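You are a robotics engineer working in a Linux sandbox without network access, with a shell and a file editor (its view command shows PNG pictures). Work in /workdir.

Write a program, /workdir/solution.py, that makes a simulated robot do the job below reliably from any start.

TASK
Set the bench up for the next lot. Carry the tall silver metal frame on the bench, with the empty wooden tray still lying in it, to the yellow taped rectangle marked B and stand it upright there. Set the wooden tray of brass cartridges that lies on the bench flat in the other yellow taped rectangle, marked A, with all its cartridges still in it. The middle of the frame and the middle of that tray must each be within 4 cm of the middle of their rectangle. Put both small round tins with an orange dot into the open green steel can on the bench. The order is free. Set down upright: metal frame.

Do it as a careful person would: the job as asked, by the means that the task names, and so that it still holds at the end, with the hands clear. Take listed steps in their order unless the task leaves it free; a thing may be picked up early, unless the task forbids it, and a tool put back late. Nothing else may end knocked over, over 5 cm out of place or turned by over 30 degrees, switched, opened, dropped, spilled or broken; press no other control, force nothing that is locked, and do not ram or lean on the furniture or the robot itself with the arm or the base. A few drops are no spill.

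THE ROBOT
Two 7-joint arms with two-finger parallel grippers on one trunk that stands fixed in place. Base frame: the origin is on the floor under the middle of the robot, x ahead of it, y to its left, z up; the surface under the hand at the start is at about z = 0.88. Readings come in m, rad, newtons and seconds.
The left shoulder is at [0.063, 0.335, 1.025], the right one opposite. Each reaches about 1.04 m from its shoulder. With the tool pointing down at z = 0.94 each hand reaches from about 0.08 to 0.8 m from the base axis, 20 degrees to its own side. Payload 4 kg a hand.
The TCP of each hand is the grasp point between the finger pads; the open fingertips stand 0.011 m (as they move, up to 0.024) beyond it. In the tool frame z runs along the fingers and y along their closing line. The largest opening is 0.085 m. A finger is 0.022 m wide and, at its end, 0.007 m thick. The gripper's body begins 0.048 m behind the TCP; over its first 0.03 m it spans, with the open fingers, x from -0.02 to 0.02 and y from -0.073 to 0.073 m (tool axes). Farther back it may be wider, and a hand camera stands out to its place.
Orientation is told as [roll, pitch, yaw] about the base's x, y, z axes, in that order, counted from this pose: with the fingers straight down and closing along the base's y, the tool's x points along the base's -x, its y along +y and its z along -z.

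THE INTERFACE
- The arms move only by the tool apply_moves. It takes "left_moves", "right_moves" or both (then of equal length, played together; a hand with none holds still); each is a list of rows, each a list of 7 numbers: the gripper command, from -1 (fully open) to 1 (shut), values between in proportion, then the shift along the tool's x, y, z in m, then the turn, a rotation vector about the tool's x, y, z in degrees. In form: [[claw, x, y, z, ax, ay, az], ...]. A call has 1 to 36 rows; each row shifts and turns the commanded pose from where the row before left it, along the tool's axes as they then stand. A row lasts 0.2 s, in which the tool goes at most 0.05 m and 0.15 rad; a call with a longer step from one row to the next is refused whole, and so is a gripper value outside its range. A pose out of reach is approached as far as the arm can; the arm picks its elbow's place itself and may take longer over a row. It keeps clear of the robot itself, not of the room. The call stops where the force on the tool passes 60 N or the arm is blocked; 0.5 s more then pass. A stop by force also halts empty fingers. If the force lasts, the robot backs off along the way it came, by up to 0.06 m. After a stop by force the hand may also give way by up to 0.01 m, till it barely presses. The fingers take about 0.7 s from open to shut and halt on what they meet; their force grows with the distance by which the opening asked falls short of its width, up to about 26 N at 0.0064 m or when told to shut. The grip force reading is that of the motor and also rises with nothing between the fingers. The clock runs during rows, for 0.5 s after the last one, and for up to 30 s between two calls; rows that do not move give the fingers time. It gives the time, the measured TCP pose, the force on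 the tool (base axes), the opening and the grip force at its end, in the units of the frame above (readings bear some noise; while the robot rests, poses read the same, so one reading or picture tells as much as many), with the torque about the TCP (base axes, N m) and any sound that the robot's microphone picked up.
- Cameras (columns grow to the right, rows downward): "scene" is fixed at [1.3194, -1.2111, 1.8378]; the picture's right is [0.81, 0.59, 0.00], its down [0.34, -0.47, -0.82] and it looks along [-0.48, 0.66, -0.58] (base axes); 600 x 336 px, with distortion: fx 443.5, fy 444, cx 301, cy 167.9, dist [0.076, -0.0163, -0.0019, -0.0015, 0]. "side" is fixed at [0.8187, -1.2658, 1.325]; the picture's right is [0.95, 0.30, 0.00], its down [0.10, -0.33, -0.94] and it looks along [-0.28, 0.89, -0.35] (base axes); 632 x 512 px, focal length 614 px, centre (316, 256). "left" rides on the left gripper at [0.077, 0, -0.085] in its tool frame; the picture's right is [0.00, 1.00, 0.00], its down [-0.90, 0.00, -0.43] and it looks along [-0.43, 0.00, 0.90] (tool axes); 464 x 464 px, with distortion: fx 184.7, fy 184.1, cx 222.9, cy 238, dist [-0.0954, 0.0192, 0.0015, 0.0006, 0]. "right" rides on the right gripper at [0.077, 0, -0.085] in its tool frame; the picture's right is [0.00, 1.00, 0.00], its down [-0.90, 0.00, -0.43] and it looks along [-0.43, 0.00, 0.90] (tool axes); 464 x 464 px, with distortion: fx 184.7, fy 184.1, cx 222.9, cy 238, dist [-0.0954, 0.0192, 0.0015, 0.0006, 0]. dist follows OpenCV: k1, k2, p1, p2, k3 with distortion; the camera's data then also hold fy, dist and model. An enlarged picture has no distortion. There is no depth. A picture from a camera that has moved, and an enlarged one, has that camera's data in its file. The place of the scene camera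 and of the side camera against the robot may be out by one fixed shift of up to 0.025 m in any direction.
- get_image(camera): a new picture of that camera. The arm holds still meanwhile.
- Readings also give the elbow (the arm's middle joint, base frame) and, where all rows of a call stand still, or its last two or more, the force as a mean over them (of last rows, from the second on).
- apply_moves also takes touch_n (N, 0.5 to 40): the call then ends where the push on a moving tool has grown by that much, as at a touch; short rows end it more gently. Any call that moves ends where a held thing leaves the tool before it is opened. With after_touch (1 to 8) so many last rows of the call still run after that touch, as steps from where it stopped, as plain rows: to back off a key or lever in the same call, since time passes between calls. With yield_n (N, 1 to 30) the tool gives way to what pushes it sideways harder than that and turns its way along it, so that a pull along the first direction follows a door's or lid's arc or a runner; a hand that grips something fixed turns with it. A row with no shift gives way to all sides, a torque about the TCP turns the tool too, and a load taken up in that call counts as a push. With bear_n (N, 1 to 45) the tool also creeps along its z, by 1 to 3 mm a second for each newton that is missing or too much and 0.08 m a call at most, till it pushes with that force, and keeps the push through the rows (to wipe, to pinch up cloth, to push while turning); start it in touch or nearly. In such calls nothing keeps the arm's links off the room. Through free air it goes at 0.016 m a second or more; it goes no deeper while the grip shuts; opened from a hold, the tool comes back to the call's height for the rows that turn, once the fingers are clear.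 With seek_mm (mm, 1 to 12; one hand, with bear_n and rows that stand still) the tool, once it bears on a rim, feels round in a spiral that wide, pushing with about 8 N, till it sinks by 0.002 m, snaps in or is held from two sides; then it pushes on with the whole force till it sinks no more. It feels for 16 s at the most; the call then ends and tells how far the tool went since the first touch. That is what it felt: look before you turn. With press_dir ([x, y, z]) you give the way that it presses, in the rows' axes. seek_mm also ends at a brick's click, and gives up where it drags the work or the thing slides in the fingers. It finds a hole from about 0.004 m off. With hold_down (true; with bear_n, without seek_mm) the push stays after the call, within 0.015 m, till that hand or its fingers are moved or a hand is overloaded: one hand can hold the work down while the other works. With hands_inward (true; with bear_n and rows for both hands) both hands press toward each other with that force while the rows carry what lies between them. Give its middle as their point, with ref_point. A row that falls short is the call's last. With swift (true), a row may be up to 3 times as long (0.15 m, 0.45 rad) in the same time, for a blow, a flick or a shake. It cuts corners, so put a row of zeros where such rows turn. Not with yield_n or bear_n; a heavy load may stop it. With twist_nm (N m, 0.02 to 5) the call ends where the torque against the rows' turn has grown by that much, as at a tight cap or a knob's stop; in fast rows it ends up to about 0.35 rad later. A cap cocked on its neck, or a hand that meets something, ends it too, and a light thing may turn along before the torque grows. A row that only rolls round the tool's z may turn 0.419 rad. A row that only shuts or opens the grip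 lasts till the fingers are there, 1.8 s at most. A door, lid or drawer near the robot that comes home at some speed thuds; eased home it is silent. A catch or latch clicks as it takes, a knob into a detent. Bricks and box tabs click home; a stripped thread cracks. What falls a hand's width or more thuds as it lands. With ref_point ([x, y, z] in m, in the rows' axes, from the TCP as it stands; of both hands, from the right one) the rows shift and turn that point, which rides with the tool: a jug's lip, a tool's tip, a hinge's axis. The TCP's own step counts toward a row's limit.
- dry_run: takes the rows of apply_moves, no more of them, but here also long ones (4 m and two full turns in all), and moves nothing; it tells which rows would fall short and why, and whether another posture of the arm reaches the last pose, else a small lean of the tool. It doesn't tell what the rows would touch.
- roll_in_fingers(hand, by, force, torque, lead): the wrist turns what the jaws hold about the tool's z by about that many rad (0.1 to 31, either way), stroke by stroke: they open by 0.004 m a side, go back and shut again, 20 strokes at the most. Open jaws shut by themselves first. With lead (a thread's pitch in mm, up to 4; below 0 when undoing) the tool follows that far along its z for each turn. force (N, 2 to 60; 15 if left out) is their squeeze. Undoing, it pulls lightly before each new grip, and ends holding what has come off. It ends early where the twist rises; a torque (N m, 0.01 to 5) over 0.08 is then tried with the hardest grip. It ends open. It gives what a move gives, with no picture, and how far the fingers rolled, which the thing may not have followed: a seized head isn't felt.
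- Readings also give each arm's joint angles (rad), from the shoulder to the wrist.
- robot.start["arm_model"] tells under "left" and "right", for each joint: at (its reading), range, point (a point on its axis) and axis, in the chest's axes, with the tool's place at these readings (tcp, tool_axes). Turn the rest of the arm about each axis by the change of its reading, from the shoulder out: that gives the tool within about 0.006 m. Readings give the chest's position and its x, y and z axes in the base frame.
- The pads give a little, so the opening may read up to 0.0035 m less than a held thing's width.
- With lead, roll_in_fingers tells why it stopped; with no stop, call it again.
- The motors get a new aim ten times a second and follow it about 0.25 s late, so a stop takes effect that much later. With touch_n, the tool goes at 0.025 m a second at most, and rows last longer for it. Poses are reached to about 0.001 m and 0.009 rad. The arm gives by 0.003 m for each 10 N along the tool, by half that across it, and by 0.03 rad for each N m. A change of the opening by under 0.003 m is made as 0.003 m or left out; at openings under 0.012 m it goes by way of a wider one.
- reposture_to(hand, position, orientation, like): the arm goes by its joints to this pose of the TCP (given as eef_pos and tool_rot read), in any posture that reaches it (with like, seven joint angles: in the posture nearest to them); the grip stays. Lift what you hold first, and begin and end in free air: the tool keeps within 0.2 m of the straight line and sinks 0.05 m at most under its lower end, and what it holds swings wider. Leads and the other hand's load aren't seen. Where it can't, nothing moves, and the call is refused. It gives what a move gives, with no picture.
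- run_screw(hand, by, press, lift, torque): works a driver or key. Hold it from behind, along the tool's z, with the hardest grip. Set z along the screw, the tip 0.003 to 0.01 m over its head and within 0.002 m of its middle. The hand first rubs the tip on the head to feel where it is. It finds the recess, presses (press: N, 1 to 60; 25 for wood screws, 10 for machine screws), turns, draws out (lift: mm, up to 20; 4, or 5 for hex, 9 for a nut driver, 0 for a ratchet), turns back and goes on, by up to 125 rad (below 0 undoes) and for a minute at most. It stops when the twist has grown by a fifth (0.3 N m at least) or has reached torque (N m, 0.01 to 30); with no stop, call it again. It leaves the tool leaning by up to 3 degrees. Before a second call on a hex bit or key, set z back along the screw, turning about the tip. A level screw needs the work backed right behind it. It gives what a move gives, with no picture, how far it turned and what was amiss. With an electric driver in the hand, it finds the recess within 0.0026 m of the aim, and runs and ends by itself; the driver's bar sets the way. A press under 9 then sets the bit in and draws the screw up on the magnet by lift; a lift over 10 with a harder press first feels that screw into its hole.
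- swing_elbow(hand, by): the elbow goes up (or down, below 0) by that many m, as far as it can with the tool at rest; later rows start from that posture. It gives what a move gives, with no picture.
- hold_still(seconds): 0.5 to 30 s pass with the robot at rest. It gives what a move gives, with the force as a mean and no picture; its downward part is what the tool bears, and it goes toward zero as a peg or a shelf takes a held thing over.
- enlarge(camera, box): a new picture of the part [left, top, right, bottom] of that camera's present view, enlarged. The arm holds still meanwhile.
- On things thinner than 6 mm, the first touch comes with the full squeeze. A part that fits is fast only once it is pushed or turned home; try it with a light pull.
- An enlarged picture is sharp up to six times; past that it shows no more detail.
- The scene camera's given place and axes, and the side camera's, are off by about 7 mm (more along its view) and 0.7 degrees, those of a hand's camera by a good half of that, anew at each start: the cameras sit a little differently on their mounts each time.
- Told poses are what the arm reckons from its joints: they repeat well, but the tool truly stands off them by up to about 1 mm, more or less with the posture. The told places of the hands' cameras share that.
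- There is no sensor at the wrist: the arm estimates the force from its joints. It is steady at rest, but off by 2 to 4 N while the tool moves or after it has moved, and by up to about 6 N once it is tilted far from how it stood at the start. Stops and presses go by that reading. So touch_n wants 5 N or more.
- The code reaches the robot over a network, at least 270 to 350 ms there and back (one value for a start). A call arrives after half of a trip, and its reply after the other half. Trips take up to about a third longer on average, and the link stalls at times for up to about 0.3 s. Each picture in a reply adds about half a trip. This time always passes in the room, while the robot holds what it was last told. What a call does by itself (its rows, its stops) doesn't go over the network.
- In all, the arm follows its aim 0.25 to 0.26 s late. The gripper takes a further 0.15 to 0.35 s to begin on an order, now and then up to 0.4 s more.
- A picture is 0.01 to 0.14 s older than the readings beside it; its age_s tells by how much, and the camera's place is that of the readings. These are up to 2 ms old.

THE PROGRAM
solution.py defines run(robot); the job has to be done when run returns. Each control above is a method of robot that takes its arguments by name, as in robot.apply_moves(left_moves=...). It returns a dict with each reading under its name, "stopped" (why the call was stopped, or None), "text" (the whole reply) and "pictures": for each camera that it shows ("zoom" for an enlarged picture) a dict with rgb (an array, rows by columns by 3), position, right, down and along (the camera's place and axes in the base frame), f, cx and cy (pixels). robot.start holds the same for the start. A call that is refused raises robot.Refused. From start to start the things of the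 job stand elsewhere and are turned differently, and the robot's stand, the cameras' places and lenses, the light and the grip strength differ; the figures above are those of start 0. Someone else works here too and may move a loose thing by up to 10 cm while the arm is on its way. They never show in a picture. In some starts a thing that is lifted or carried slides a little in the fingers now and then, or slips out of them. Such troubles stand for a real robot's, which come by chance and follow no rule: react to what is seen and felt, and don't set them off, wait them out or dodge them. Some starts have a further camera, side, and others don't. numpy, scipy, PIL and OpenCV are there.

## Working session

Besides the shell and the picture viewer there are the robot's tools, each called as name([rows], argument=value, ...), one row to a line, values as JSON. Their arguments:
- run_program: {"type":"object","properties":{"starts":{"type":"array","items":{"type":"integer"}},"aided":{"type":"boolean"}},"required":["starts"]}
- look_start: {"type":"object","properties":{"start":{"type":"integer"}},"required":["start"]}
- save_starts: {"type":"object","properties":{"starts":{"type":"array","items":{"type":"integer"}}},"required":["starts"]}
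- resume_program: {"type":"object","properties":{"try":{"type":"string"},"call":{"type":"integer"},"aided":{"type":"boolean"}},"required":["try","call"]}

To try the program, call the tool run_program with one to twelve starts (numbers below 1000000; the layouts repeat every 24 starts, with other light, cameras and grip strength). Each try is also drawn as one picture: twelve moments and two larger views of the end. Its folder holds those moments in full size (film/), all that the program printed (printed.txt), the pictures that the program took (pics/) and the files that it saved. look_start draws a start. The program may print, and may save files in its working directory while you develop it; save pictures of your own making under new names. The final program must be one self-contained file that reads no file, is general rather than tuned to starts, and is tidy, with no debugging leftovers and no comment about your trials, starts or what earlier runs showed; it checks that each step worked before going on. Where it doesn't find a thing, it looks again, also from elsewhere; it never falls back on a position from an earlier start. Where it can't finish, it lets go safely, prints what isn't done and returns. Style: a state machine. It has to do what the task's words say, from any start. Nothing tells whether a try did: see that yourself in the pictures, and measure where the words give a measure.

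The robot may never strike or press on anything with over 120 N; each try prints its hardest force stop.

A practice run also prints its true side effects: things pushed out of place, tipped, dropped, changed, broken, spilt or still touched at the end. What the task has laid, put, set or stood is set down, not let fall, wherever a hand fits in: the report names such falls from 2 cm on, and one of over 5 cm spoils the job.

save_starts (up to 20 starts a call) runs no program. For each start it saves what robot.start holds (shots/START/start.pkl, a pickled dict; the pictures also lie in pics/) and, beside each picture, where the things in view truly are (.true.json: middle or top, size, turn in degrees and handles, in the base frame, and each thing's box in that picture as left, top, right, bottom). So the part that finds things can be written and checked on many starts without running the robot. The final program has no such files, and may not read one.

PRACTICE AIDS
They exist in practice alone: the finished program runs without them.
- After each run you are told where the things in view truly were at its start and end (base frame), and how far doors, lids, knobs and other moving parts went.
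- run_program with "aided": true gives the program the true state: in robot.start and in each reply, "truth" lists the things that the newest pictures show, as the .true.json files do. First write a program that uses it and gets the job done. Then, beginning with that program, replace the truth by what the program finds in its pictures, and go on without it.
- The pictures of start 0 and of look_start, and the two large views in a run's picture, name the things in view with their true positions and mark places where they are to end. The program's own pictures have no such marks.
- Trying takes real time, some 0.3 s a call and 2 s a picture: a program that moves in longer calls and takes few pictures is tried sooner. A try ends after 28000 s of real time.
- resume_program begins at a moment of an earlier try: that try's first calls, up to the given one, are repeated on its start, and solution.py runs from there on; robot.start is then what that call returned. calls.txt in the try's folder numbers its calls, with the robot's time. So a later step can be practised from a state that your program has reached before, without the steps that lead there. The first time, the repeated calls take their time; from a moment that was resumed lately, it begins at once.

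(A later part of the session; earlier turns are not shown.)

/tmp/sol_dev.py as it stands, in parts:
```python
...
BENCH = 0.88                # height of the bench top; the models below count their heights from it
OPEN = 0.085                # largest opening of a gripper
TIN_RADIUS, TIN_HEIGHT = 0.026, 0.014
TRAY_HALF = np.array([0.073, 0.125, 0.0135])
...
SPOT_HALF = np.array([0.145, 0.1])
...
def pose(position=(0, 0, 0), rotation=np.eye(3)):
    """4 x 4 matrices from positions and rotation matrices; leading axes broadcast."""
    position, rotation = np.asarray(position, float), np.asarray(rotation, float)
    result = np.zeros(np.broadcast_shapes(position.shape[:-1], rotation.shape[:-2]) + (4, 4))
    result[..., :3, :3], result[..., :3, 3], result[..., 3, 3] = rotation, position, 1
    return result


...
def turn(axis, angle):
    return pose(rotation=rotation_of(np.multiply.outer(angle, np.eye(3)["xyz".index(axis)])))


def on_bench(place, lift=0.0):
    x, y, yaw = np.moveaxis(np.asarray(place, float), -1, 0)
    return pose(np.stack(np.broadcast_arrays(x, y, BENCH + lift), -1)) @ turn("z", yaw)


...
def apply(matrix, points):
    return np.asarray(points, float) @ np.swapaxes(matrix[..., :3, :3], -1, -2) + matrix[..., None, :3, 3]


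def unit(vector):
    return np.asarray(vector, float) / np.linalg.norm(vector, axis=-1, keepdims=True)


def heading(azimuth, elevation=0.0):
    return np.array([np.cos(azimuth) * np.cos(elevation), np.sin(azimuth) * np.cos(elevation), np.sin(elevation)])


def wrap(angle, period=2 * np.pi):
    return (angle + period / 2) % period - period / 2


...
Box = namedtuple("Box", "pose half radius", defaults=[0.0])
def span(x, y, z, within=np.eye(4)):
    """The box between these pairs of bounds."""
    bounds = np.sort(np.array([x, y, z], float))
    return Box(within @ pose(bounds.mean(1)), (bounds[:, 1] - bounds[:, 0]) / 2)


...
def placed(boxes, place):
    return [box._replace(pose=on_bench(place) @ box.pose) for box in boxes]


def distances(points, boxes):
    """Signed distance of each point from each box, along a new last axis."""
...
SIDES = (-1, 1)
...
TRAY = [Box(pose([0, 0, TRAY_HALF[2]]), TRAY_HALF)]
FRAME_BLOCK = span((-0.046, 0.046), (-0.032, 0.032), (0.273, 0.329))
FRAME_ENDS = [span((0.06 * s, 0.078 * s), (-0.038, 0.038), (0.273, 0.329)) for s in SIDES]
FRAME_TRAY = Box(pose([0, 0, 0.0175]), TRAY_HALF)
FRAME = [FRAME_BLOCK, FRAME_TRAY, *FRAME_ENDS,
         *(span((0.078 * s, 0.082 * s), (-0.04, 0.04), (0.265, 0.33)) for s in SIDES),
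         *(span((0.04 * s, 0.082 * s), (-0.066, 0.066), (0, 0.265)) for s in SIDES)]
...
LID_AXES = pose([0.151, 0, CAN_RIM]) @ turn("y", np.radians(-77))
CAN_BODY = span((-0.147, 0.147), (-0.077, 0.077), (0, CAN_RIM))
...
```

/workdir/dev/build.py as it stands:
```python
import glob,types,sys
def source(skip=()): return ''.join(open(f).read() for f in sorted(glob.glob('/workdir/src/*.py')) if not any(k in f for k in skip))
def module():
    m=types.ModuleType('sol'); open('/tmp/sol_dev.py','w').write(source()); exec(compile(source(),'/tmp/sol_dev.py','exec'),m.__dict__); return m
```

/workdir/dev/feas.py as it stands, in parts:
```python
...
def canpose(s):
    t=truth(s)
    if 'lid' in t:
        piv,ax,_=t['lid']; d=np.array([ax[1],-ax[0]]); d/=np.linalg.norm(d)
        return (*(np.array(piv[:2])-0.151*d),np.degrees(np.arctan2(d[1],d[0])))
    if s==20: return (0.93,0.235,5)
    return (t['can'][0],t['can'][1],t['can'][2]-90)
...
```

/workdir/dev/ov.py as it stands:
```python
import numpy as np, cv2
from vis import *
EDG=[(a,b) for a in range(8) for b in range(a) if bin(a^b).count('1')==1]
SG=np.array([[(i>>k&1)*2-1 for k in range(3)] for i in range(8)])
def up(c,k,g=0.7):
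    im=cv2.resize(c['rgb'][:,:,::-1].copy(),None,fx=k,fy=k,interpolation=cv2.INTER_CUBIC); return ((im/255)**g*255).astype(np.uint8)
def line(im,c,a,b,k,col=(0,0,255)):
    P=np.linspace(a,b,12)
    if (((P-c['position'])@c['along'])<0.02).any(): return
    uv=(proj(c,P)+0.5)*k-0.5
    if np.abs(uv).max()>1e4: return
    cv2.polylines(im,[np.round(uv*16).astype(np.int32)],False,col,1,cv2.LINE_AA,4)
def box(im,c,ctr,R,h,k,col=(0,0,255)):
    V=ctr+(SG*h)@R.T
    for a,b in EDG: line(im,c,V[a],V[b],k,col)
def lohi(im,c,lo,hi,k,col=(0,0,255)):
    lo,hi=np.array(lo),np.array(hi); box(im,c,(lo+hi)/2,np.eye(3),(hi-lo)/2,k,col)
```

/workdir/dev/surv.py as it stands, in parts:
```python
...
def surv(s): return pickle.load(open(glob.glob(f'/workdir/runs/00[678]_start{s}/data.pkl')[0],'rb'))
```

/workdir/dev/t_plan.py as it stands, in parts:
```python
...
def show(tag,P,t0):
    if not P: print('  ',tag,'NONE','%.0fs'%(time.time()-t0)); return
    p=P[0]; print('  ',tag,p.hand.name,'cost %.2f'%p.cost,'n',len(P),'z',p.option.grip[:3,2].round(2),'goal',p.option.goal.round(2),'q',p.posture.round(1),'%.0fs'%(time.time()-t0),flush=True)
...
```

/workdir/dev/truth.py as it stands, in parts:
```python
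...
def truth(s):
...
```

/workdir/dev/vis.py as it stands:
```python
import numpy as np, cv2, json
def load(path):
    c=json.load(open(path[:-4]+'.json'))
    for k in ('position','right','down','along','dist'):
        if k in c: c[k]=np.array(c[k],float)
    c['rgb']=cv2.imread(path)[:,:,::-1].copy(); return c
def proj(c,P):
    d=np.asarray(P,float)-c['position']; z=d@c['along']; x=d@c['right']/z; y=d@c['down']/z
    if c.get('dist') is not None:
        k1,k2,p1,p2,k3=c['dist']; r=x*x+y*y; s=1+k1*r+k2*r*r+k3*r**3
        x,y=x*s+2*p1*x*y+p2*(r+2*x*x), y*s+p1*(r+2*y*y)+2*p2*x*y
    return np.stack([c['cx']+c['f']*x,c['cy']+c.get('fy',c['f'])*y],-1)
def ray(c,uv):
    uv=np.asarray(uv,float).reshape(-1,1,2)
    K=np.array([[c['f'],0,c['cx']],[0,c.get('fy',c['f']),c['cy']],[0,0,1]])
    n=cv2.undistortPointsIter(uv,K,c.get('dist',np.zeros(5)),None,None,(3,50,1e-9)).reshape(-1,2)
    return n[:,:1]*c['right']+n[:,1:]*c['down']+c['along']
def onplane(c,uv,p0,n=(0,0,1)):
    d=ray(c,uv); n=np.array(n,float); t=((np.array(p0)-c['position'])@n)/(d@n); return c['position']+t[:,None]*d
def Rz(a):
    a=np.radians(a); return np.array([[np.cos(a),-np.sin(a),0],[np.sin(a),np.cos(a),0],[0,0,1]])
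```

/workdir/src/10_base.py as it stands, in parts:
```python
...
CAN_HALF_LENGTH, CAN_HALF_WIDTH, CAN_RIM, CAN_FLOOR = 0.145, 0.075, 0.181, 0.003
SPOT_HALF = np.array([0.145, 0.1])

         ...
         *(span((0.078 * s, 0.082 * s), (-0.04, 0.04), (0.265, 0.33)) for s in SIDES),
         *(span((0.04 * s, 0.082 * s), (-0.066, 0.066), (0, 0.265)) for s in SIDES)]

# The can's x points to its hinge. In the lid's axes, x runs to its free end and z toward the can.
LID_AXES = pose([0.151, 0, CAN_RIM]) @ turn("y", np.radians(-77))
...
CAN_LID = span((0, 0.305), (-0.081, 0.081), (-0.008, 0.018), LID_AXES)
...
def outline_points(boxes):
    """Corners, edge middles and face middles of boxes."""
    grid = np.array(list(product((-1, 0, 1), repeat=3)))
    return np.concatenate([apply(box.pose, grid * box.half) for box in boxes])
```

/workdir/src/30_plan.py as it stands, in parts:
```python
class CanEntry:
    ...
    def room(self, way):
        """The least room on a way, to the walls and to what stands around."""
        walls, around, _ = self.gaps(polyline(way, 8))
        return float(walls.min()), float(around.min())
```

```bash
cd /workdir/src; cat > 40_view.py <<'E'


# ------------------------------------------------------------------------------------------ pictures

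CAMERA_MOUNT = pose([0.077, 0, -0.085]) @ turn("y", np.radians(-25.5)) @ turn("z", np.pi / 2)
Edges = namedtuple("Edges", "points directions")


def blurred(image, sigma):
    return cv2.GaussianBlur(image, (0, 0), sigma) if sigma else image


class View:
    """A picture from a hand camera, which can be read at points in the room."""

    def __init__(self, picture, mount_error, opening, white=None, holding=False):
        self.rgb = picture["rgb"].astype(np.float32) + 4
        self.pose = pose(picture["position"], np.stack([picture[k] for k in ("right", "down", "along")], 1)) @ mount_error
        self.focal = np.array([picture["f"], picture.get("fy", picture["f"])], np.float32)
        self.centre = np.array([picture["cx"], picture["cy"]], np.float32)
        self.lens = np.array(picture.get("dist", np.zeros(5)), np.float32)
        self.opening, self.holding, self.layers = opening, holding, {}
        self.white = self.bench_colour() if white is None else white

    def rays(self, points):
        """Sideways and downward slopes of the rays to the points; far off the picture for points behind."""
        local = (points - self.pose[:3, 3]).astype(np.float32) @ self.pose[:3, :3].astype(np.float32)
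        depth = np.maximum(local[..., 2], 1e-3)
        return np.clip(local[..., 0] / depth, -3, 3), np.clip(local[..., 1] / depth, -3, 3)

    def project(self, points):
        x, y = self.rays(points)
        k1, k2, p1, p2, k3 = self.lens
        r = x * x + y * y
        scale = 1 + r * (k1 + r * (k2 + r * k3))
        return (self.centre[0] + self.focal[0] * (x * scale + 2 * p1 * x * y + p2 * (r + 2 * x * x)),
                self.centre[1] + self.focal[1] * (y * scale + p1 * (r + 2 * y * y) + 2 * p2 * x * y))

    def shows(self, points, boxes=()):
        """Which points are in the picture and hidden neither by the gripper nor by the boxes."""
        (u, v), (x, y) = self.project(points), self.rays(points)
        seen = (u > 2) & (u < self.rgb.shape[1] - 3) & (v > 2) & (v < self.rgb.shape[0] - 3)
        aside = np.abs(x) - self.opening / 0.236
        between_fingers = (aside < -0.1) & (y < 0.55) & (not self.holding)
        seen &= between_fingers | (y < np.clip(1.2 * (aside - 0.13), 0, 0.3) + (-0.12 if self.holding else 0.06))
        for box in boxes:
            inverse = np.linalg.inv(box.pose)
            eye = apply(inverse, [self.pose[:3, 3]])[0]
            sight, half = apply(inverse, points) - eye + 1e-9, np.maximum(box.half + box.radius - 0.001, 1e-4)
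            crossings = np.sort([(-half - eye) / sight, (half - eye) / sight], axis=0)
            seen &= np.maximum(crossings[0].max(-1), 0) > np.minimum(crossings[1].min(-1), 1)
        return seen

    def read(self, image, points):
        """The image's values where the points show."""
        u, v = self.project(points)
        flat = [np.resize(c, (c.size // 1024 + 1, 1024)) for c in (u, v)]
        return cv2.remap(image, *flat, cv2.INTER_LINEAR).reshape((-1,) + image.shape[2:])[:u.size].reshape(u.shape + image.shape[2:])

    def bench_colour(self):
        points = bench_grid((0.45, 0.9), (-0.6, 0.6), 0.02, 0)
        colours = self.read(self.rgb, points)[self.shows(points)]
        return np.median(colours[colours.sum(1) >= np.percentile(colours.sum(1), 30)], axis=0)

    def layer(self, name, blur=0.0):
        """An image derived from the picture, its colours taken against those of the bench."""
        if (name, blur) not in self.layers:
            self.layers[name, blur] = blurred(self.layer(name), blur) if blur else self.derive(name)
        return self.layers[name, blur]

    def derive(self, name):
        colour = blurred(self.rgb / self.white, 0.7)
        red, green, blue = np.moveaxis(np.log(colour), 2, 0)
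        light, warmth = colour.mean(2), red - blue
        if name == "edges":         # strength times the cosine and sine of twice the edge's direction
            dx, dy = (cv2.Sobel(colour, -1, *order, scale=1 / 8) for order in ((1, 0), (0, 1)))
            tensor = np.dstack([(dx * dx - dy * dy).mean(2), 2 * (dx * dy).mean(2)])
            slope = np.linalg.norm(tensor, axis=2) ** 0.5 + 1e-6
            return tensor / (slope * (slope + 0.03 * (blurred(light, 6) + 0.3)))[..., None]
        if name == "dark":
            return np.clip((0.55 - light) / 0.2, 0, 1) * (green - red > -0.08)
        if name == "wood":
            return np.clip((warmth - 0.2) / 0.2, 0, 1) * np.clip((green - blue - 0.08) / 0.1, 0, 1) * (light > 0.2)
        if name == "tape":
            return np.clip((green - blue - 0.08) / 0.25, 0, 1) * (red - green < 0.15) * (light > 0.6)
        return {"light": light, "warmth": warmth}[name]

    def edge_strength(self, edges, blur):
        """How well the picture shows an edge that runs the right way, from -1 to 1, at each edge point."""
        (u, v), (u_on, v_on) = self.project(edges.points), self.project(edges.points + 0.002 * edges.directions)
        du, dv = u_on - u, v_on - v
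        field = self.read(self.layer("edges", blur), edges.points)
        return (field[..., 0] * (dv * dv - du * du) - field[..., 1] * 2 * du * dv) / (du * du + dv * dv + 1e-9)

    def pixels_per_metre(self, point):
        return float(self.focal[0] / np.linalg.norm(point - self.pose[:3, 3]))


def bench_grid(xs, ys, step, height):
    x, y = np.meshgrid(np.arange(xs[0], xs[1] + 1e-9, step), np.arange(ys[0], ys[1] + 1e-9, step), indexing="ij")
    return np.stack([x, y, np.full_like(x, BENCH + height)], -1)


def lines(segments, spacing):
    """Edge points along straight segments."""
    points, directions = [], []
    for a, b in np.array(segments, float):
        count = max(2, round(np.linalg.norm(b - a) / spacing))
        points.append(a + np.outer((np.arange(count) + 0.5) / count, b - a))
        directions.append(np.tile(unit(b - a), (count, 1)))
    return Edges(np.concatenate(points), np.concatenate(directions))


def box_segments(*boxes):
    corners = np.array(list(product(SIDES, repeat=3)))
    pairs = [(a, b) for a in range(8) for b in range(a) if np.abs(corners[a] - corners[b]).sum() == 2]
    return [apply(box.pose, corners[list(pair)] * box.half) for box in boxes for pair in pairs]


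def rectangle_segments(half_x, half_y, height):
    corners = [(half_x * x, half_y * y, height) for x, y in ((1, 1), (-1, 1), (-1, -1), (1, -1), (1, 1))]
    return list(zip(corners[:-1], corners[1:]))


def moved(edges, matrices):
    return Edges(apply(matrices, edges.points), edges.directions @ np.swapaxes(matrices[..., :3, :3], -1, -2))


def grid_round(middle, reach, step):
    axes = [step_k * np.arange(-round(reach_k / step_k), round(reach_k / step_k) + 1) for reach_k, step_k in zip(reach, step)]
    return np.asarray(middle) + np.stack(np.meshgrid(*axes, indexing="ij"), -1).reshape(-1, len(axes))


def best_of(score, candidates):
    values = np.concatenate([score(candidates[k:k + 2000]) for k in range(0, len(candidates), 2000)])
    return candidates[np.argmax(values)], float(values.max())


def climb(score, start, step, halvings):
    """Go uphill on ever finer grids."""
    step, best, value = np.array(step, float), np.array(start, float), 0.0
    for _ in range(halvings):
        for _ in range(4):
            before, (best, value) = best, best_of(score, grid_round(best, 2 * step, step))
            if (np.abs(best - before) < 1.5 * step).all():
                break
        step /= 2
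    return best, value


def find_mount_error(pictures):
    """How a hand camera truly sits, from where the open finger pads show in its pictures."""
    inner, outer, tip, root = OPEN / 2, OPEN / 2 + 0.0065, 0.011, -0.0265
    segments = [[(x, side * y, z) for x, y, z in ends] for side in SIDES for ends in (
        ((-0.011, inner, root), (-0.011, inner, tip)), ((0.011, inner, root), (0.011, inner, tip)),
        ((0.011, outer, root), (0.011, outer, tip)), ((-0.011, inner, tip), (0.011, inner, tip)),
        ((0.011, inner, tip), (0.011, outer, tip)), ((0.011, inner, root), (0.011, outer, root)))]
    pads = moved(lines(segments, 0.002), np.linalg.inv(CAMERA_MOUNT))
    views = [View(picture, np.eye(4), OPEN, picture["rgb"].mean((0, 1)).astype(np.float32)) for picture in pictures]
    for view in views:
        view.pose = np.eye(4)

    def error_of(values):
        return pose(values[..., :3]) @ turn("z", values[..., 3])

    def score(candidates, blur):
        edges = moved(pads, np.linalg.inv(error_of(candidates)))
        return sum(view.edge_strength(edges, blur).mean(-1) for view in views) / len(views)

    rough, _ = best_of(lambda c: score(c, 1.2), grid_round(np.zeros(4), (0.01, 0.01, 0.015, 0), (0.001, 0.001, 0.0015, 1)))
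    fine, quality = climb(lambda c: score(c, 0), rough, (0.0005, 0.0005, 0.001, 0.004), 3)
    return error_of(fine), quality
E
cat > ../dev/t_mount.py <<'E'
import sys,time; sys.path.insert(0,'/workdir/dev')
from build import module; from truth import *
from ov import *; from mont import mont
m=module(); out={}; ims=[]
for s in range(24):
    d=surv(s); r=[]
    for k,h in enumerate(('left','right')):
        t0=time.time()
        a,qa=m.find_mount_error([d['views'][k][1]]); b,qb=m.find_mount_error([d['start']['pictures'][h]]); e,q=m.find_mount_error([d['views'][k][1],d['start']['pictures'][h]]); out[s,h]=e
        r.append('%s roll %5.2f q %.2f dif %s'%((e[:3,3]*1000).round(1),np.degrees(e[1,0]),q,((a-b)[:3,3]*1000).round(1)))
    print(s,*r)
print(np.mean([e[:3,3] for e in out.values()],0),np.std([e[:3,3] for e in out.values()],0),time.time()-t0)
pickle.dump(out,open('/workdir/dev/mounts.pkl','wb'))
E
cd ..; python3 dev/t_mount.py
```

```text
0 [0.  1.2 3.3] roll  0.11 q 0.62 dif [-0.2 -0.4 -0.2] [-0.8 -0.8  4. ] roll -0.06 q 0.61 dif [ 0.1 -0.2 -0.5]
1 [0.5 1.5 1.8] roll -0.52 q 0.58 dif [ 0.6 -1.6  1. ] [2.8 0.8 1.2] roll  0.52 q 0.58 dif [0.2 0.6 0.8]
2 [-1.3 -0.1  2. ] roll  0.23 q 0.58 dif [ 0.5 -0.4 -0.3] [-2.3  1.1 -3.5] roll -0.63 q 0.63 dif [ 0.4  1.5 -1.3]
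3 [-1.  -1.6  7.8] roll  0.40 q 0.63 dif [-0.1 -0.2  0.5] [0.2 3.  1. ] roll  0.34 q 0.59 dif [ 0.8 -0.1 -1.8]
4 [-4.8  1.9  3. ] roll  0.23 q 0.58 dif [ 0.6 -1.4  0.5] [0.6 1.4 2. ] roll  0.29 q 0.62 dif [-0.4 -0.1  0.5]
5 [ 0.9 -1.8  6.2] roll -0.11 q 0.57 dif [ 1.9  0.5 -2. ] [1.4 0.1 0.5] roll  0.00 q 0.61 dif [-0.4  0.4  0. ]
6 [ 0.6 -1.  -2.5] roll  0.06 q 0.59 dif [-0.1 -0.6 -1.2] [ 5.6 -1.4  8.2] roll -0.11 q 0.64 dif [-0.1  0.   0.5]
7 [4.8 0.4 5. ] roll  0.52 q 0.59 dif [0.3 0.  0.2] [5.  4.1 1. ] roll  0.23 q 0.64 dif [-0.4  0.3  0.5]
8 [ 1.6 -1.4 -0.5] roll  0.00 q 0.59 dif [-0.5 -1.2  1.5] [ 2.   0.5 -5.5] roll  0.52 q 0.60 dif [ 0.6 -0.8  0. ]
9 [ 2.8  2.4 -3.8] roll  0.00 q 0.58 dif [-0.4 -1.   2.5] [0.6 1.6 8.5] roll -0.34 q 0.61 dif [ 0.4 -0.2  0.3]
10 [ 0.6 -0.4  2.3] roll  0.74 q 0.58 dif [0.8 0.  0.2] [ 0.2 -0.5 11.2] roll -0.17 q 0.61 dif [0.4 0.  1. ]
11 [0. 4. 4.] roll  0.34 q 0.62 dif [ 0.1 -0.6 -0.5] [ 0.8 -1.1  1.5] roll  0.11 q 0.58 dif [-0.4 -0.8  2.5]
12 [ 2.9 -0.1 -3. ] roll -0.29 q 0.59 dif [-0.1 -0.4  0. ] [2.  2.5 6. ] roll -0.06 q 0.63 dif [ 0.6  0.4 -1.7]
13 [-0.9  1.5  5. ] roll  0.00 q 0.60 dif [ 1.4 -0.8 -0.8] [-2.1  1.   8.5] roll  0.29 q 0.58 dif [ 0.  -0.4 -0.5]
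14 [-2.  -0.9  2.3] roll  0.17 q 0.59 dif [ 0.3 -1.6  0.8] [ 4.   1.8 -4.2] roll  0.11 q 0.62 dif [-0.4 -0.9  0.2]
15 [-1.5  3.   0.2] roll -0.34 q 0.58 dif [-0.4 -0.1  0. ] [-4.   2.8 -6. ] roll  0.06 q 0.63 dif [-0.1 -0.5 -0.3]
16 [-1.8 -3.  -1.8] roll  0.00 q 0.59 dif [-0.  -1.   2.2] [ 2.3  2.4 -3.5] roll  0.11 q 0.63 dif [-0.4  0.1  0.5]
17 [-4.1  1.4  3.3] roll -0.40 q 0.58 dif [ 0.9 -0.6  0. ] [-0.5 -0.9  1. ] roll -0.29 q 0.63 dif [ 0.1 -0.4 -0.2]
18 [ 0.  -0.1  0. ] roll  0.23 q 0.63 dif [-0.1 -0.1 -0.8] [-2.9 -0.9 -1. ] roll -0.23 q 0.63 dif [-0.5 -0.1 -0.2]
19 [-2.4 -0.9 -1.5] roll  0.46 q 0.58 dif [ 0.1 -0.1  0.2] [ 2.1 -5.6 -8. ] roll  0.29 q 0.60 dif [-0.5  0.1  0.8]
20 [-1.6 -1.8  5.2] roll  0.29 q 0.64 dif [-0.5  0.   0.2] [-2.   3.6 -1.8] roll -0.11 q 0.61 dif [-0.1  1.2 -1.5]
21 [ 4.  -4.5  2.3] roll  0.17 q 0.58 dif [ 0.4 -1.3  0.8] [ 0.2 -1.1  1.8] roll -0.69 q 0.61 dif [ 0.9 -0.9  0.5]
22 [0.1 4.9 3. ] roll -0.11 q 0.60 dif [-0.1 -0.4  1.2] [ 3.9  1.6 12.2] roll  0.40 q 0.62 dif [-0.4  0.   0.3]
23 [0.  1.8 2.5] roll  0.34 q 0.59 dif [ 0.2 -0.5 -0.5] [-2.5  0.6  3.8] roll  1.15 q 0.61 dif [-0.2 -0.1  0.7]
[0.00029687 0.00047917 0.00177083] [0.00239895 0.00209869 0.00430837] 0.673072338104248
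```

```bash
cd /workdir/src; cat > 50_find.py <<'E'


# ------------------------------------------------------------------------------------- finding things

Shape = namedtuple("Shape", "edges solid")
Sighting = namedtuple("Sighting", "place quality")

TRAY_SHAPE = Shape(lines(box_segments(*TRAY), 0.006), TRAY)
FRAME_SHAPE = Shape(lines(box_segments(FRAME_BLOCK, *FRAME_ENDS) * 2 + box_segments(FRAME_TRAY), 0.008), FRAME)
LID_PLATE = span((0.002, 0.303), (-0.081, 0.081), (-0.006, 0.016), LID_AXES)
CAN_SHAPE = Shape(lines(box_segments(CAN_BODY, LID_PLATE), 0.01), [CAN_BODY, LID_PLATE])
RING = np.array([heading(angle) for angle in np.arange(40) * np.pi / 20])
TIN_SHAPE = Shape(Edges(np.vstack([RING * 0.025, RING * 0.009]) + [0, 0, TIN_HEIGHT], np.cross(np.vstack([RING, RING]), [0, 0, 1])), [])

MAP_STEP = 0.005
MAP = bench_grid((0.2, 1.1), (-0.85, 0.85), MAP_STEP, 0)[..., :2]


def bench_map(views, name, height, boxes=(), unseen=0.0):
    """A layer of each view, laid out on a level plane at this height over the bench."""
    points = np.dstack([MAP, np.full(MAP.shape[:2], BENCH + height)])
    return np.array([np.where(view.shows(points, boxes), view.read(view.layer(name), points), unseen) for view in views], np.float32)


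def match_rectangle(field, half, yaws, hollow=None, surround=0.02):
    """Where a rectangle (or a band `hollow` wide along its edge) stands out most from what surrounds it."""
    x, y = np.meshgrid(*[np.arange(-42, 43) * MAP_STEP] * 2, indexing="ij")
    best = Sighting(None, -np.inf)
    for yaw in yaws:
        outside = np.maximum(np.abs(x * np.cos(yaw) + y * np.sin(yaw)) - half[0], np.abs(y * np.cos(yaw) - x * np.sin(yaw)) - half[1])
        on = (outside <= 0) & (outside >= -(hollow or 1))
        off = (outside < surround) & (outside > -(hollow or 1) - surround) & ~on
        response = cv2.filter2D(field, -1, on / on.sum() - off / off.sum(), borderType=cv2.BORDER_CONSTANT)
        cell = np.unravel_index(np.argmax(response), response.shape)
        if response[cell] > best.quality:
            best = Sighting(np.array([*MAP[cell], yaw]), float(response[cell]))
    return best


def map_clear_of(boxes, margin):
    return distances(np.dstack([MAP, np.full(MAP.shape[:2], BENCH + 0.01)]), boxes).min(-1) > margin


def fit(shape, views, place, reach=0.02, swing=0.12, boxes=()):
    """The place near `place` at which the shape's edges match the pictures best."""
    def scorer(near, blur):
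        seen = [view.shows(moved(shape.edges, on_bench(near)).points, [*placed(shape.solid, near), *boxes]) for view in views]
        parts = [(view, Edges(*(values[shown] for values in shape.edges))) for view, shown in zip(views, seen) if shown.any()]
        count = max(sum(shown.sum() for shown in seen), 0.15 * len(shape.edges.points))
        return lambda places: np.zeros(len(places)) + sum(
            view.edge_strength(moved(edges, on_bench(places)), round(blur * view.pixels_per_metre(on_bench(place)[:3, 3]), 1)).sum(-1)
            for view, edges in parts) / count

    yaw_step = 0.035 if swing else 0.0
    rough, _ = best_of(scorer(place, 0.004), grid_round(place, (reach, reach, swing), (0.004, 0.004, yaw_step or 1)))
    fine, _ = climb(scorer(rough, 0.001), rough, (0.002, 0.002, yaw_step / 2), 2)
    return Sighting(*climb(scorer(fine, 0), fine, (0.0008, 0.0008, yaw_step / 6), 3))


def find_spots(views):
    """The two taped rectangles, the left one first."""
    tape, spots = bench_map(views, "tape", 0).max(0), []
    for _ in range(2):
        spot = match_rectangle(tape, SPOT_HALF, np.radians(np.arange(-9, 10, 1.5)), hollow=0.012, surround=0.012)
        if spot.quality < 0.15:
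            return None
        spots.append(spot.place)
        tape *= map_clear_of(placed([Box(np.eye(4), np.array([*SPOT_HALF, 1]))], spot.place), 0.015)
    return sorted(spots, key=lambda spot: -spot[1])


def read_letter(view, spot):
    """The letter inside a rectangle, told by its holes: one in an A, two in a B."""
    inside = bench_grid(*(SPOT_HALF[:, None] - 0.013) * [-1, 1], 0.0007, -BENCH)
    light = view.read(view.layer("light"), apply(on_bench(spot), inside))
    ground = cv2.morphologyEx(blurred(light, 2), cv2.MORPH_CLOSE, np.ones((41, 41), np.uint8))
    contours, tree = cv2.findContours((light < 0.68 * ground).astype(np.uint8), cv2.RETR_CCOMP, cv2.CHAIN_APPROX_NONE)
    for index, contour in enumerate(contours):
        left, top, width, height = cv2.boundingRect(contour)
        if tree[0, index, 3] >= 0 or not (28 < width < 56 and 34 < height < 60):
            continue
        holes = sum(parent == index and cv2.contourArea(other) > 25 for other, parent in zip(contours, tree[0, :, 3]))
        filled = cv2.contourArea(cv2.convexHull(contour)) / (width * height)
        letter = "A" if holes == 1 and filled < 0.7 else "B" if holes == 2 and filled > 0.8 else None
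        if letter and ground[top:top + height, left:left + width].min() > 0.6:
            return letter
    return None


def find_tray(views):
    """The tray of cartridges: wood and brass, and the brass makes it far more striped than the empty tray."""
    wood = bench_map(views, "wood", 0.02)
    light = bench_map(views, "light", 0.02)
    stripes = np.array([np.clip(blurred(np.abs(image - blurred(image, 2)), 2) / 0.12, 0, 1) for image in light])
    field = (np.array([cv2.morphologyEx(image, cv2.MORPH_CLOSE, np.ones((3, 3))) for image in wood]) * stripes).max(0)
    rough = match_rectangle(field, TRAY_HALF, np.radians(np.arange(0, 180, 6)))
    return fit(TRAY_SHAPE, views, rough.place, 0.016), rough.quality


def find_frame(views, tray):
    """The frame, first roughly by the wood of the empty tray in it."""
    wood = bench_map(views, "wood", 0.02).max(0) * (map_clear_of(placed(TRAY, tray), 0.015) if tray is not None else 1)
    rough = match_rectangle(wood, TRAY_HALF, np.radians(np.arange(0, 180, 6)))
    return fit(FRAME_SHAPE, views, rough.place, 0.032, 0.25), rough


def find_can(views, boxes):
    """The can, first roughly as the room that looks dark from everywhere, then with its lid at either end."""
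    dark = np.concatenate([bench_map(views, "dark", height, boxes, unseen=np.nan) for height in (0.02, 0.09, 0.16)])
    field = np.nan_to_num(np.fmin.reduce(dark))
    rough = match_rectangle(field, CAN_BODY.half, np.radians(np.arange(-90, 90, 6)))
    fits = [fit(CAN_SHAPE, views, rough.place + [0, 0, flip], 0.04, 0.18, boxes) for flip in (0, np.pi)]
    return max(fits, key=lambda sighting: sighting.quality), rough, min(f.quality for f in fits)
E
cat > ../dev/t_find.py <<'E'
import sys,time; sys.path.insert(0,'/workdir/dev')
from build import module; from truth import *; from feas import canpose
m=module(); M=pickle.load(open('/workdir/dev/mounts.pkl','rb'))
def err(p,t,per=180): return '(%4.0f %4.0f %5.1f)'%((p[0]-t[0])*1e3,(p[1]-t[1])*1e3,m.wrap(np.degrees(p[2])-t[2],per))
for s in map(int,sys.argv[1].split(',')):
    d=surv(s); t=truth(s); t0=time.time()
    V=[m.View(d['views'][k][1],M[s,h],0.085) for k,h in enumerate(('left','right'))]
    sp=m.find_spots(V); tr,tq=m.find_tray(V); fr,fq=m.find_frame(V,tr.place); cn,cq,c2=m.find_can(V,m.placed(m.FRAME,fr.place))
    print('%2d'%s,'B',err(sp[0],(*t['B'][:2],0)),'A',err(sp[1],(*t['A'][:2],0)),'tray',err(tr.place,t['tray']),'%.2f %.2f'%(tr.quality,tq),'fr',err(fr.place,t['frame']),'%.2f'%fr.quality,err(fq.place,t['frame']),'%.2f'%fq.quality,'can',err(cn.place,canpose(s),360),'%.2f/%.2f'%(cn.quality,c2),err(cq.place,canpose(s)),'%.2f'%cq.quality,'%.0fs'%(time.time()-t0),flush=True)
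E
cat > ../dev/par.sh <<'E'
#!/bin/bash
export OMP_NUM_THREADS=1 OPENBLAS_NUM_THREADS=1
cd /workdir
python3 $1 ${2:-0,1,2,3,4,5,6,7,8,9,10,11} > v/f1.txt 2>&1 &
python3 $1 ${3:-12,13,14,15,16,17,18,19,20,21,22,23} > v/f2.txt 2>&1
wait; cat v/f1.txt v/f2.txt
E
chmod +x ../dev/par.sh; ../dev/par.sh dev/t_find.py
```

```text
 0 B ( -10  -10   0.0) A (  20  205   0.0) tray (   3    5  -0.4) 0.53 0.80 fr (   1    1   0.3) 0.41 (   4    4   2.0) 0.51 can (   4    3  -0.0) 0.67/0.44 (  -9   -1   2.0) 0.72 2s
 1 B (  20 -250   0.0) A ( -10  -10   0.0) tray (   8    6   0.2) 0.44 0.62 fr (   4    4   0.1) 0.47 (  10    4   0.0) 0.73 can (   9    6   0.1) 0.63/0.36 (   0    5   0.0) 0.71 2s
 2 B (  15   15   0.0) A ( -10  255   0.0) tray (  -1    4   0.0) 0.57 0.75 fr (  -2    1  -1.2) 0.39 (   3    8  -5.0) 0.53 can (  -0    0  -0.2) 0.64/0.42 ( -10    5   0.0) 0.76 2s
 3 B (   0 -250   0.0) A (  25  -10   0.0) tray (   0    9   0.4) 0.62 0.74 fr (   1    2  -0.8) 0.46 (   2   -7   1.0) 0.54 can (   5    3  -0.3) 0.54/0.33 (  -5    0   0.0) 0.61 2s
 4 B (  -5   15   0.0) A (  20  255  -1.5) tray (  -4   15   0.0) 0.54 0.70 fr (   2    1  -0.1) 0.52 (   6   -1   0.0) 0.41 can (   9    3  -0.5) 0.68/0.41 (   0    5   0.0) 0.71 2s
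 5 B (  -5   20   0.0) A (  25  265   0.0) tray (  -1   10   0.2) 0.63 0.71 fr (   0    3   1.0) 0.43 (  11   14  -4.0) 0.50 can (  11    7  -0.2) 0.55/0.38 (  -5    5   0.0) 0.73 2s
 6 B (  -5 -250   0.0) A (  25   -5   0.0) tray (  -3    8  -0.1) 0.60 0.66 fr (   2    3  -0.2) 0.41 (  15    1  10.0) 0.77 can (   9    4  -0.2) 0.59/0.35 ( -13    0   1.0) 0.56 2s
 7 B (  15   15   0.0) A ( -10  205   1.5) tray (  -1    9   0.5) 0.57 0.79 fr (   0    3  -1.0) 0.48 (  27   20  20.0) 0.58 can (   1    6   1.3) 0.58/0.30 (  26   44   0.6) 0.49 2s
 8 B ( -10 -200   0.0) A (  20  -10   0.0) tray (  -0    5   1.0) 0.40 0.74 fr (   1    2  -0.8) 0.47 (   6   -2   2.0) 0.82 can (  10    3  -0.6) 0.62/0.40 (   5    5   0.0) 0.75 2s
 9 B (  15   10   0.0) A ( -10  255   0.0) tray (   7    9  -2.3) 0.32 0.47 fr (  -0   -1   0.0) 0.47 (   2   -9   0.0) 0.73 can (   4   -1  -0.6) 0.64/0.43 (   0    0   0.0) 0.76 2s
10 B (  15   25   1.5) A ( -10  265   0.0) tray (  -6   12   0.2) 0.34 0.76 fr (  -1    3  -0.3) 0.37 (  -4    7   0.0) 0.74 can ( -14   37  13.8) 0.31/0.23 ( -22   33  22.3) 0.53 2s
11 B ( -10 -255  -1.5) A ( -10 -200   0.0) tray (   1    1  -0.0) 0.60 0.66 fr (   1   -0   0.3) 0.48 (   7   -3  -2.0) 0.78 can ( 143  -10  -0.7) 0.31/0.19 ( 123   -3   4.0) 0.56 2s
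12 B (  15   15   0.0) A ( -15  255   1.5) tray (   1    2  -0.3) 0.49 0.55 fr (  -1    0   0.3) 0.44 (   3    0   0.0) 0.72 can (   2    0  -0.6) 0.62/0.36 (  -5    0   0.0) 0.79 2s
13 B (  -5   15   0.0) A (  20  260   0.0) tray (  -3    4   0.3) 0.60 0.68 fr (  -0   -0  -1.0) 0.38 (   5    3   1.0) 0.72 can (   4    0  -0.6) 0.65/0.45 (   4    8  -1.0) 0.71 2s
14 B (  15   15   0.0) A ( -15  255   1.5) tray (   0    1  -0.8) 0.37 0.71 fr (   1    2   0.9) 0.39 (  12   -5  -8.0) 0.72 can (   3    1  -0.3) 0.57/0.45 (   0    0   0.0) 0.75 2s
15 B ( -10  -70   0.0) A ( -10  -15   0.0) tray (   1    0  -0.4) 0.29 0.56 fr (   2   -2  -0.1) 0.45 (   8   -3   1.0) 0.79 can (   2   -2   0.3) 0.64/0.40 (   0    0   0.0) 0.69 2s
16 B ( -10  -65   0.0) A ( -10  -10   0.0) tray (  -6    9  -0.6) 0.43 0.77 fr (  -2    3   4.1) 0.33 ( -50    2  18.0) 0.50 can ( -16   34  13.2) 0.31/0.20 ( -37   22  23.1) 0.54 2s
17 B (  20 -255   0.0) A ( -10  -15   1.5) tray (   7    0   0.3) 0.51 0.57 fr (   1    0  -0.7) 0.40 (  14    0  -7.0) 0.74 can (   2    3   0.4) 0.66/0.40 (  -3    1   2.0) 0.76 2s
18 B (  10  -15   0.0) A ( -10    5   0.0) tray (  -4    3   0.3) 0.54 0.64 fr (  -2   -4   0.2) 0.38 (   8    1  -5.0) 0.59 can (   4   -0  -0.3) 0.60/0.31 ( -10    5   0.0) 0.73 2s
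19 B (  20   10   0.0) A ( -10  255   0.0) tray (  -4    2  -0.2) 0.68 0.68 fr (   1   -1  -1.5) 0.48 (   5   -6   2.0) 0.62 can (   5   -2  -0.2) 0.60/0.29 (  50   39 -12.9) 0.45 2s
20 B (  10  -10   0.0) A ( -10  -10   0.0) tray (  -7    8   0.8) 0.59 0.66 fr (  -3   -0  -0.1) 0.48 (   4    2   3.0) 0.60 can (  31   37   1.7) 0.67/0.46 (  25   35   1.0) 0.77 2s
21 B (  10   15   0.0) A ( -15  205   1.5) tray (  -5    9   0.3) 0.58 0.60 fr (   1    1   1.3) 0.41 (   0    0  -2.0) 0.76 can (  -4    1  -0.3) 0.64/0.40 (  -2    2   0.0) 0.71 2s
22 B (   0  -60   0.0) A (   0   -5   0.0) tray (  -3    9  -0.4) 0.51 0.78 fr (   0    2   0.6) 0.38 (   7   14  -2.0) 0.53 can (   8    2  -0.3) 0.48/0.35 (   0    5   0.0) 0.71 2s
23 B ( -15   15   0.0) A (  10  205  -1.5) tray ( -11    8  -0.5) 0.53 0.80 fr (  -1    0  -0.3) 0.38 (   6    6   0.0) 0.68 can (   5    1  -0.8) 0.65/0.41 (  -4    2   1.0) 0.75 2s
```

```bash
cd /workdir; cat > dev/t_dims.py <<'E'
import sys,time; sys.path.insert(0,'/workdir/dev')
from build import module; from truth import *; from feas import canpose
from scipy.optimize import minimize
m=module(); M=pickle.load(open('/workdir/dev/mounts.pkl','rb'))
VV={}
for s in range(24):
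    d=surv(s); VV[s]=[m.View(d['views'][k][1],M[s,h],0.085) for k,h in enumerate(('left','right'))]
    VV[s]+=[m.View(d['views'][3+k][1],M[s,h],0.085,VV[s][k].white) for k,h in enumerate(('left','right'))]
# tape profile
px=[];py=[]
for s in range(24):
    A=truth(s)['A']; v=VV[s][3]; o=np.arange(-0.18,0.18,0.001)
    P=np.stack([A[0]+o,A[1]+0*o,0.88+0*o],1); f=v.read(v.layer('tape'),P)>0.5; k=np.flatnonzero(np.diff(f.astype(int)))
    if len(k)==4: px.append(o[k]-o[k].mean()); c=o[k].mean()
    P=np.stack([A[0]+0.05+0*o,A[1]+o*0.75,0.88+0*o],1); f=v.read(v.layer('tape'),P)>0.5; k=np.flatnonzero(np.diff(f.astype(int)))
    if len(k)==4: py.append(0.75*(o[k]-o[k].mean()))
print(np.mean(px,0).round(4),np.mean(py,0).round(4))
# per-edge offsets of the can: profile of edge strength along two normals
def prof(seg,normal,obj,solid,layouts):
    o=np.arange(-0.014,0.0141,0.001); tot=np.zeros(len(o)); n=0
    for s in layouts:
        pl=obj(s); e=m.lines([seg],0.008)
        for v in VV[s][2:]:
            fr=truth(s)['frame']; occ=m.placed(solid,pl)+m.placed(m.FRAME,(*fr[:2],np.radians(fr[2])))
            seen=v.shows(m.moved(e,m.on_bench(pl)).points,occ)
            if seen.sum()<3: continue
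            ee=m.moved(m.Edges(e.points[seen],e.directions[seen]),m.on_bench(pl)@m.pose(o[:,None]*normal))
            tot+=v.edge_strength(ee,0.7).sum(1); n+=seen.sum()
    return n,(tot/max(n,1))
def cp(s): c=canpose(s); return np.array([c[0],c[1],np.radians(c[2])])
L=[s for s in range(24) if s!=20]
for name,b in (('body',m.CAN_BODY),('lid',m.LID_PLATE)):
    for seg in m.box_segments(b):
        loc=m.apply(np.linalg.inv(b.pose),seg); ax=np.argmax(np.abs(loc[0]-loc[1])); mid=loc.mean(0); r=[]
        for k in range(3):
            if k==ax: continue
            n,p=prof(seg,b.pose[:3,k]*np.sign(mid[k]),cp,m.CAN_SHAPE.solid,L); r.append('xyz'[k]+' %3d %.2f'%(np.argmax(p)-14,p.max()))
        print(name,np.sign(mid.round(4)),n,*r)
E
python3 dev/t_dims.py
```

```text
[-0.1569 -0.1433  0.1424  0.1578] [-0.1139 -0.1001  0.1     0.114 ]
body [-1. -1.  0.] 730 x   1 0.53 y  -1 0.55
body [-1.  0. -1.] 549 x   1 0.56 z   2 0.56
body [-1.  0.  1.] 789 x   1 0.41 z   0 0.41
body [-1.  1.  0.] 904 x  -4 0.48 y  -2 0.41
body [ 0. -1. -1.] 682 y   1 0.58 z   1 0.58
body [ 0. -1.  1.] 1480 y  -1 0.50 z  -1 0.49
body [ 1. -1.  0.] 677 x   0 0.58 y   0 0.58
body [ 0.  1. -1.] 181 y  -2 0.62 z  -5 0.62
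body [ 1.  0. -1.] 120 x  -1 0.70 z  -3 0.71
body [0. 1. 1.] 1529 y   0 0.45 z   0 0.45
body [1. 0. 1.] 0 x -14 0.00 z -14 0.00
body [1. 1. 0.] 187 x  -3 0.42 y  -2 0.45
lid [-1. -1.  0.] 87 x -14 0.06 y  14 -0.01
lid [-1.  0. -1.] 160 x   0 0.49 z   0 0.49
lid [-1.  0.  1.] 760 x  -8 0.34 z -14 0.35
lid [-1.  1.  0.] 15 x -14 0.27 y   3 0.04
lid [ 0. -1. -1.] 619 y   0 0.56 z  -1 0.56
lid [ 0. -1.  1.] 768 y  -1 0.32 z -14 0.45
lid [ 1. -1.  0.] 12 x  -4 0.53 y  -2 0.49
lid [ 0.  1. -1.] 249 y   0 0.55 z  -1 0.56
lid [ 1.  0. -1.] 80 x  -2 0.60 z   2 0.61
lid [0. 1. 1.] 664 y  -2 0.43 z -10 0.51
lid [1. 0. 1.] 80 x -14 0.06 z -14 0.12
lid [1. 1. 0.] 12 x  -8 0.28 y   0 0.19
```

```bash
cd /workdir; python3 - <<'E'
import re
p='src/50_find.py'; s=open(p).read()
s=s.replace('''LID_PLATE = span((0.002, 0.303), (-0.081, 0.081), (-0.006, 0.016), LID_AXES)
CAN_SHAPE = Shape(lines(box_segments(CAN_BODY, LID_PLATE), 0.01), [CAN_BODY, LID_PLATE])
''','''LID_OUTLINE = [((0.002, 0.081 * s, z), (0.302, 0.081 * s, z)) for s in SIDES for z in (-0.0065, 0.016)]
LID_OUTLINE += [((x, -0.081, -0.0065), (x, 0.081, -0.0065)) for x in (0.002, 0.302)]
LID_SHEETS = [span((0.002, 0.302), (-0.081, 0.081), (-0.0065, 0), LID_AXES),
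              *(span((0.002, 0.302), (0.078 * s, 0.081 * s), (-0.0065, 0.016), LID_AXES) for s in SIDES)]
CAN_SHAPE = Shape(lines([*box_segments(CAN_BODY), *apply(LID_AXES, LID_OUTLINE)], 0.01), [CAN_BODY, *LID_SHEETS])
''')
s=s.replace('match_rectangle(tape, SPOT_HALF, np.radians(np.arange(-9, 10, 1.5)), hollow=0.012, surround=0.012)','match_rectangle(tape, SPOT_HALF + TAPE_WIDTH, np.radians(np.arange(-9, 10, 1.5)), TAPE_WIDTH, 0.012)')
s=s.replace('spot.place), 0.015)','spot.place), TAPE_WIDTH + 0.012)')
i=s.index('def find_can')
s=s[:i]+'''def find_can(views, boxes):
    """The can, first roughly as the place at which its body and its lid look dark from everywhere."""
    dark = np.nanmin(bench_map(views, "dark", 0.09, boxes, unseen=1.0), axis=0)
    middles = MAP[::3, ::3][dark[::3, ::3] > 0.5]
    if not len(middles):
        return None
    inside = outline_points([box._replace(half=np.maximum(box.half - 0.012, 0)) for box in (CAN_BODY, CAN_LID)])

    def darkness(places):
        points = apply(on_bench(places), inside)
        return sum(np.where(view.shows(points, boxes), view.read(view.layer("dark", 1.5), points), 0.75).mean(-1) for view in views)

    yaws = [end + skew for end in (0, np.pi) for skew in np.radians(np.arange(-42, 43, 6))]
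    rough, q = best_of(darkness, np.array([(*middle, yaw) for middle in middles for yaw in yaws]))
    return fit(CAN_SHAPE, views, rough, 0.036, 0.14, boxes), Sighting(rough,q), 0
'''
open(p,'w').write(s)
p='src/10_base.py'; s=open(p).read()
s=s.replace('SPOT_HALF = np.array([0.145, 0.1])','SPOT_HALF = np.array([0.143, 0.1])          # inside the tape\nTAPE_WIDTH = 0.014')
s=s.replace('''# The can's x points''','''FRAME_HULL = [span((-0.082, 0.082), (-0.066, 0.066), (0, 0.33)), FRAME_TRAY]

# The can's x points''').replace('(0, 0.265)) for s in SIDES)]\n\nFRAME_HULL','(0, 0.265)) for s in SIDES)]\nFRAME_HULL')
open(p,'w').write(s)
p='dev/t_find.py'; s=open(p).read()
s=s.replace("m.find_can(V,m.placed(m.FRAME,fr.place))","m.find_can(V,m.placed(m.FRAME_HULL,fr.place)); tr=m.fit(m.TRAY_SHAPE,V[1:],tr.place,0.016,0.1,m.placed(m.FRAME_HULL,fr.place))")
s=s.replace(",err(fq.place,t['frame']),'%.2f'%fq.quality","")
open(p,'w').write(s)
E
dev/par.sh dev/t_find.py
```

```text
 0 B (   0    0   0.0) A (   0    5   0.0) tray (   4    6  -0.8) 0.63 0.80 fr (   1    1   0.3) 0.41 can (   4    3  -0.0) 0.68/0.00 (  16    4   2.0) 1.85 3s
 1 B (  10    5   0.0) A (   5    5   0.0) tray (   1    3   0.4) 0.56 0.62 fr (   4    4   0.1) 0.47 can (   8    5   0.3) 0.66/0.00 (  30   10   0.0) 1.80 3s
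 2 B (  -5    0   0.0) A (   0    0   0.0) tray (   1   -1   0.0) 0.58 0.75 fr (  -2    1  -1.2) 0.39 can (  -1    0  -0.1) 0.65/0.00 (   5   10   0.0) 1.84 3s
 3 B (   0    5   0.0) A (   5    5   0.0) tray (   1   10   0.3) 0.60 0.74 fr (   1    2  -0.8) 0.46 can (   5    3  -0.3) 0.57/0.00 (  30   15   0.0) 1.75 3s
 4 B (   5    5   1.5) A (   5    0   0.0) tray (  -3    1   0.2) 0.65 0.70 fr (   2    1  -0.1) 0.52 can (   9    3  -0.4) 0.69/0.00 (  30   10   0.0) 1.82 3s
 5 B (   5    5   0.0) A (   5    5   0.0) tray (  -3   10  -0.3) 0.61 0.71 fr (   0    3   1.0) 0.43 can (   3    6  -0.3) 0.57/0.00 (  20   10   0.0) 1.82 3s
 6 B ( -10    5   0.0) A (  10    5   0.0) tray (   3    6  -0.6) 0.60 0.66 fr (   2    3  -0.2) 0.41 can (   3    3  -0.4) 0.62/0.00 (  27   10   1.0) 1.79 3s
 7 B (   0    5   0.0) A (   0    5   0.0) tray (  -1    6   1.2) 0.58 0.79 fr (   0    3  -1.0) 0.48 can (   1    3   0.5) 0.62/0.00 (  -9   -1   0.6) 1.79 3s
 8 B (   0    5   0.0) A (   0    0   0.0) tray (  -3    4   0.4) 0.53 0.74 fr (   1    2  -0.8) 0.47 can (   9    3  -0.5) 0.63/0.00 (  30   10   0.0) 1.86 3s
 9 B (   0    0   0.0) A (   0    0   0.0) tray (  -6   -1   0.8) 0.57 0.47 fr (  -0   -1   0.0) 0.47 can (   5   -1  -0.6) 0.64/0.00 (  20   10   0.0) 1.84 3s
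10 B (   0   10   1.5) A (  -5    5   0.0) tray (  -0   10   0.0) 0.55 0.76 fr (  -1    3  -0.3) 0.37 can (   2   11   3.4) 0.58/0.00 (  -7    8   4.3) 1.81 3s
11 B (   5    0   0.0) A (   5    0   0.0) tray (   2    4  -0.1) 0.56 0.66 fr (   1   -0   0.3) 0.48 can (   7   -1  -0.2) 0.64/0.00 (  23    7  -2.0) 1.82 3s
12 B (   0    0   1.5) A (   0    0   0.0) tray (   1    3  -0.0) 0.60 0.55 fr (  -1    0   0.3) 0.44 can (   2    1  -0.6) 0.63/0.00 (  25   10   0.0) 1.79 3s
13 B (   5    0   0.0) A (   0    0   0.0) tray (   1    2  -0.7) 0.64 0.68 fr (  -0   -0  -1.0) 0.38 can (   4    0  -0.6) 0.66/0.00 (  14    8  -1.0) 1.86 3s
14 B (   0    0   1.5) A (   5    0   0.0) tray (   3    5   0.3) 0.58 0.71 fr (   1    2   0.9) 0.39 can (   3    1  -0.3) 0.59/0.00 (  15    5   0.0) 1.85 3s
15 B (   0    0   0.0) A (   0    0   0.0) tray (   2   -1  -0.4) 0.60 0.56 fr (   2   -2  -0.1) 0.45 can (   2   -2   0.2) 0.64/0.00 (  20    0   0.0) 1.87 3s
16 B (   0    5   0.0) A (  -5    5   0.0) tray (  -5    9  -0.5) 0.66 0.77 fr (  -2    3   4.1) 0.33 can (  -1    3   0.2) 0.62/0.00 (  18   27  11.1) 1.75 3s
17 B (   5    0   0.0) A (   0    0   0.0) tray (  -1    1   0.1) 0.73 0.57 fr (   1    0  -0.7) 0.40 can (   2    3   0.5) 0.66/0.00 (  22   11   2.0) 1.85 3s
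18 B (   0    0  -1.5) A (   0   -5   0.0) tray (  -1   -0  -0.1) 0.71 0.64 fr (  -2   -4   0.2) 0.38 can (   5   -1  -0.3) 0.60/0.00 (  25   10   0.0) 1.77 3s
19 B (   5    0   0.0) A (   5    0   0.0) tray (  -3    0   0.0) 0.66 0.68 fr (   1   -1  -1.5) 0.48 can (   4   -2  -0.3) 0.63/0.00 (  -5  -11  -6.9) 1.84 3s
20 B (   0    0   0.0) A (   0    0   0.0) tray (  -1    2   0.5) 0.64 0.66 fr (  -3   -0  -0.1) 0.48 can (  31   37   1.3) 0.71/0.00 (  35   40   1.0) 1.79 3s
21 B (  -5    5   0.0) A (  -5    5   0.0) tray (   1    7   0.4) 0.57 0.60 fr (   1    1   1.3) 0.41 can (   0    2  -0.2) 0.64/0.00 (   3   -3   0.0) 1.82 3s
22 B (  10    5   0.0) A (   5    5   0.0) tray (  -1    7   0.3) 0.64 0.78 fr (   0    2   0.6) 0.38 can (   0    1  -0.6) 0.52/0.00 (  30   10   0.0) 1.81 3s
23 B (  -5    5   0.0) A (  -5    5  -1.5) tray ( -10    6   0.3) 0.67 0.80 fr (  -1    0  -0.3) 0.38 can (   4    0  -0.8) 0.66/0.00 (  11   -3   1.0) 1.87 3s
```

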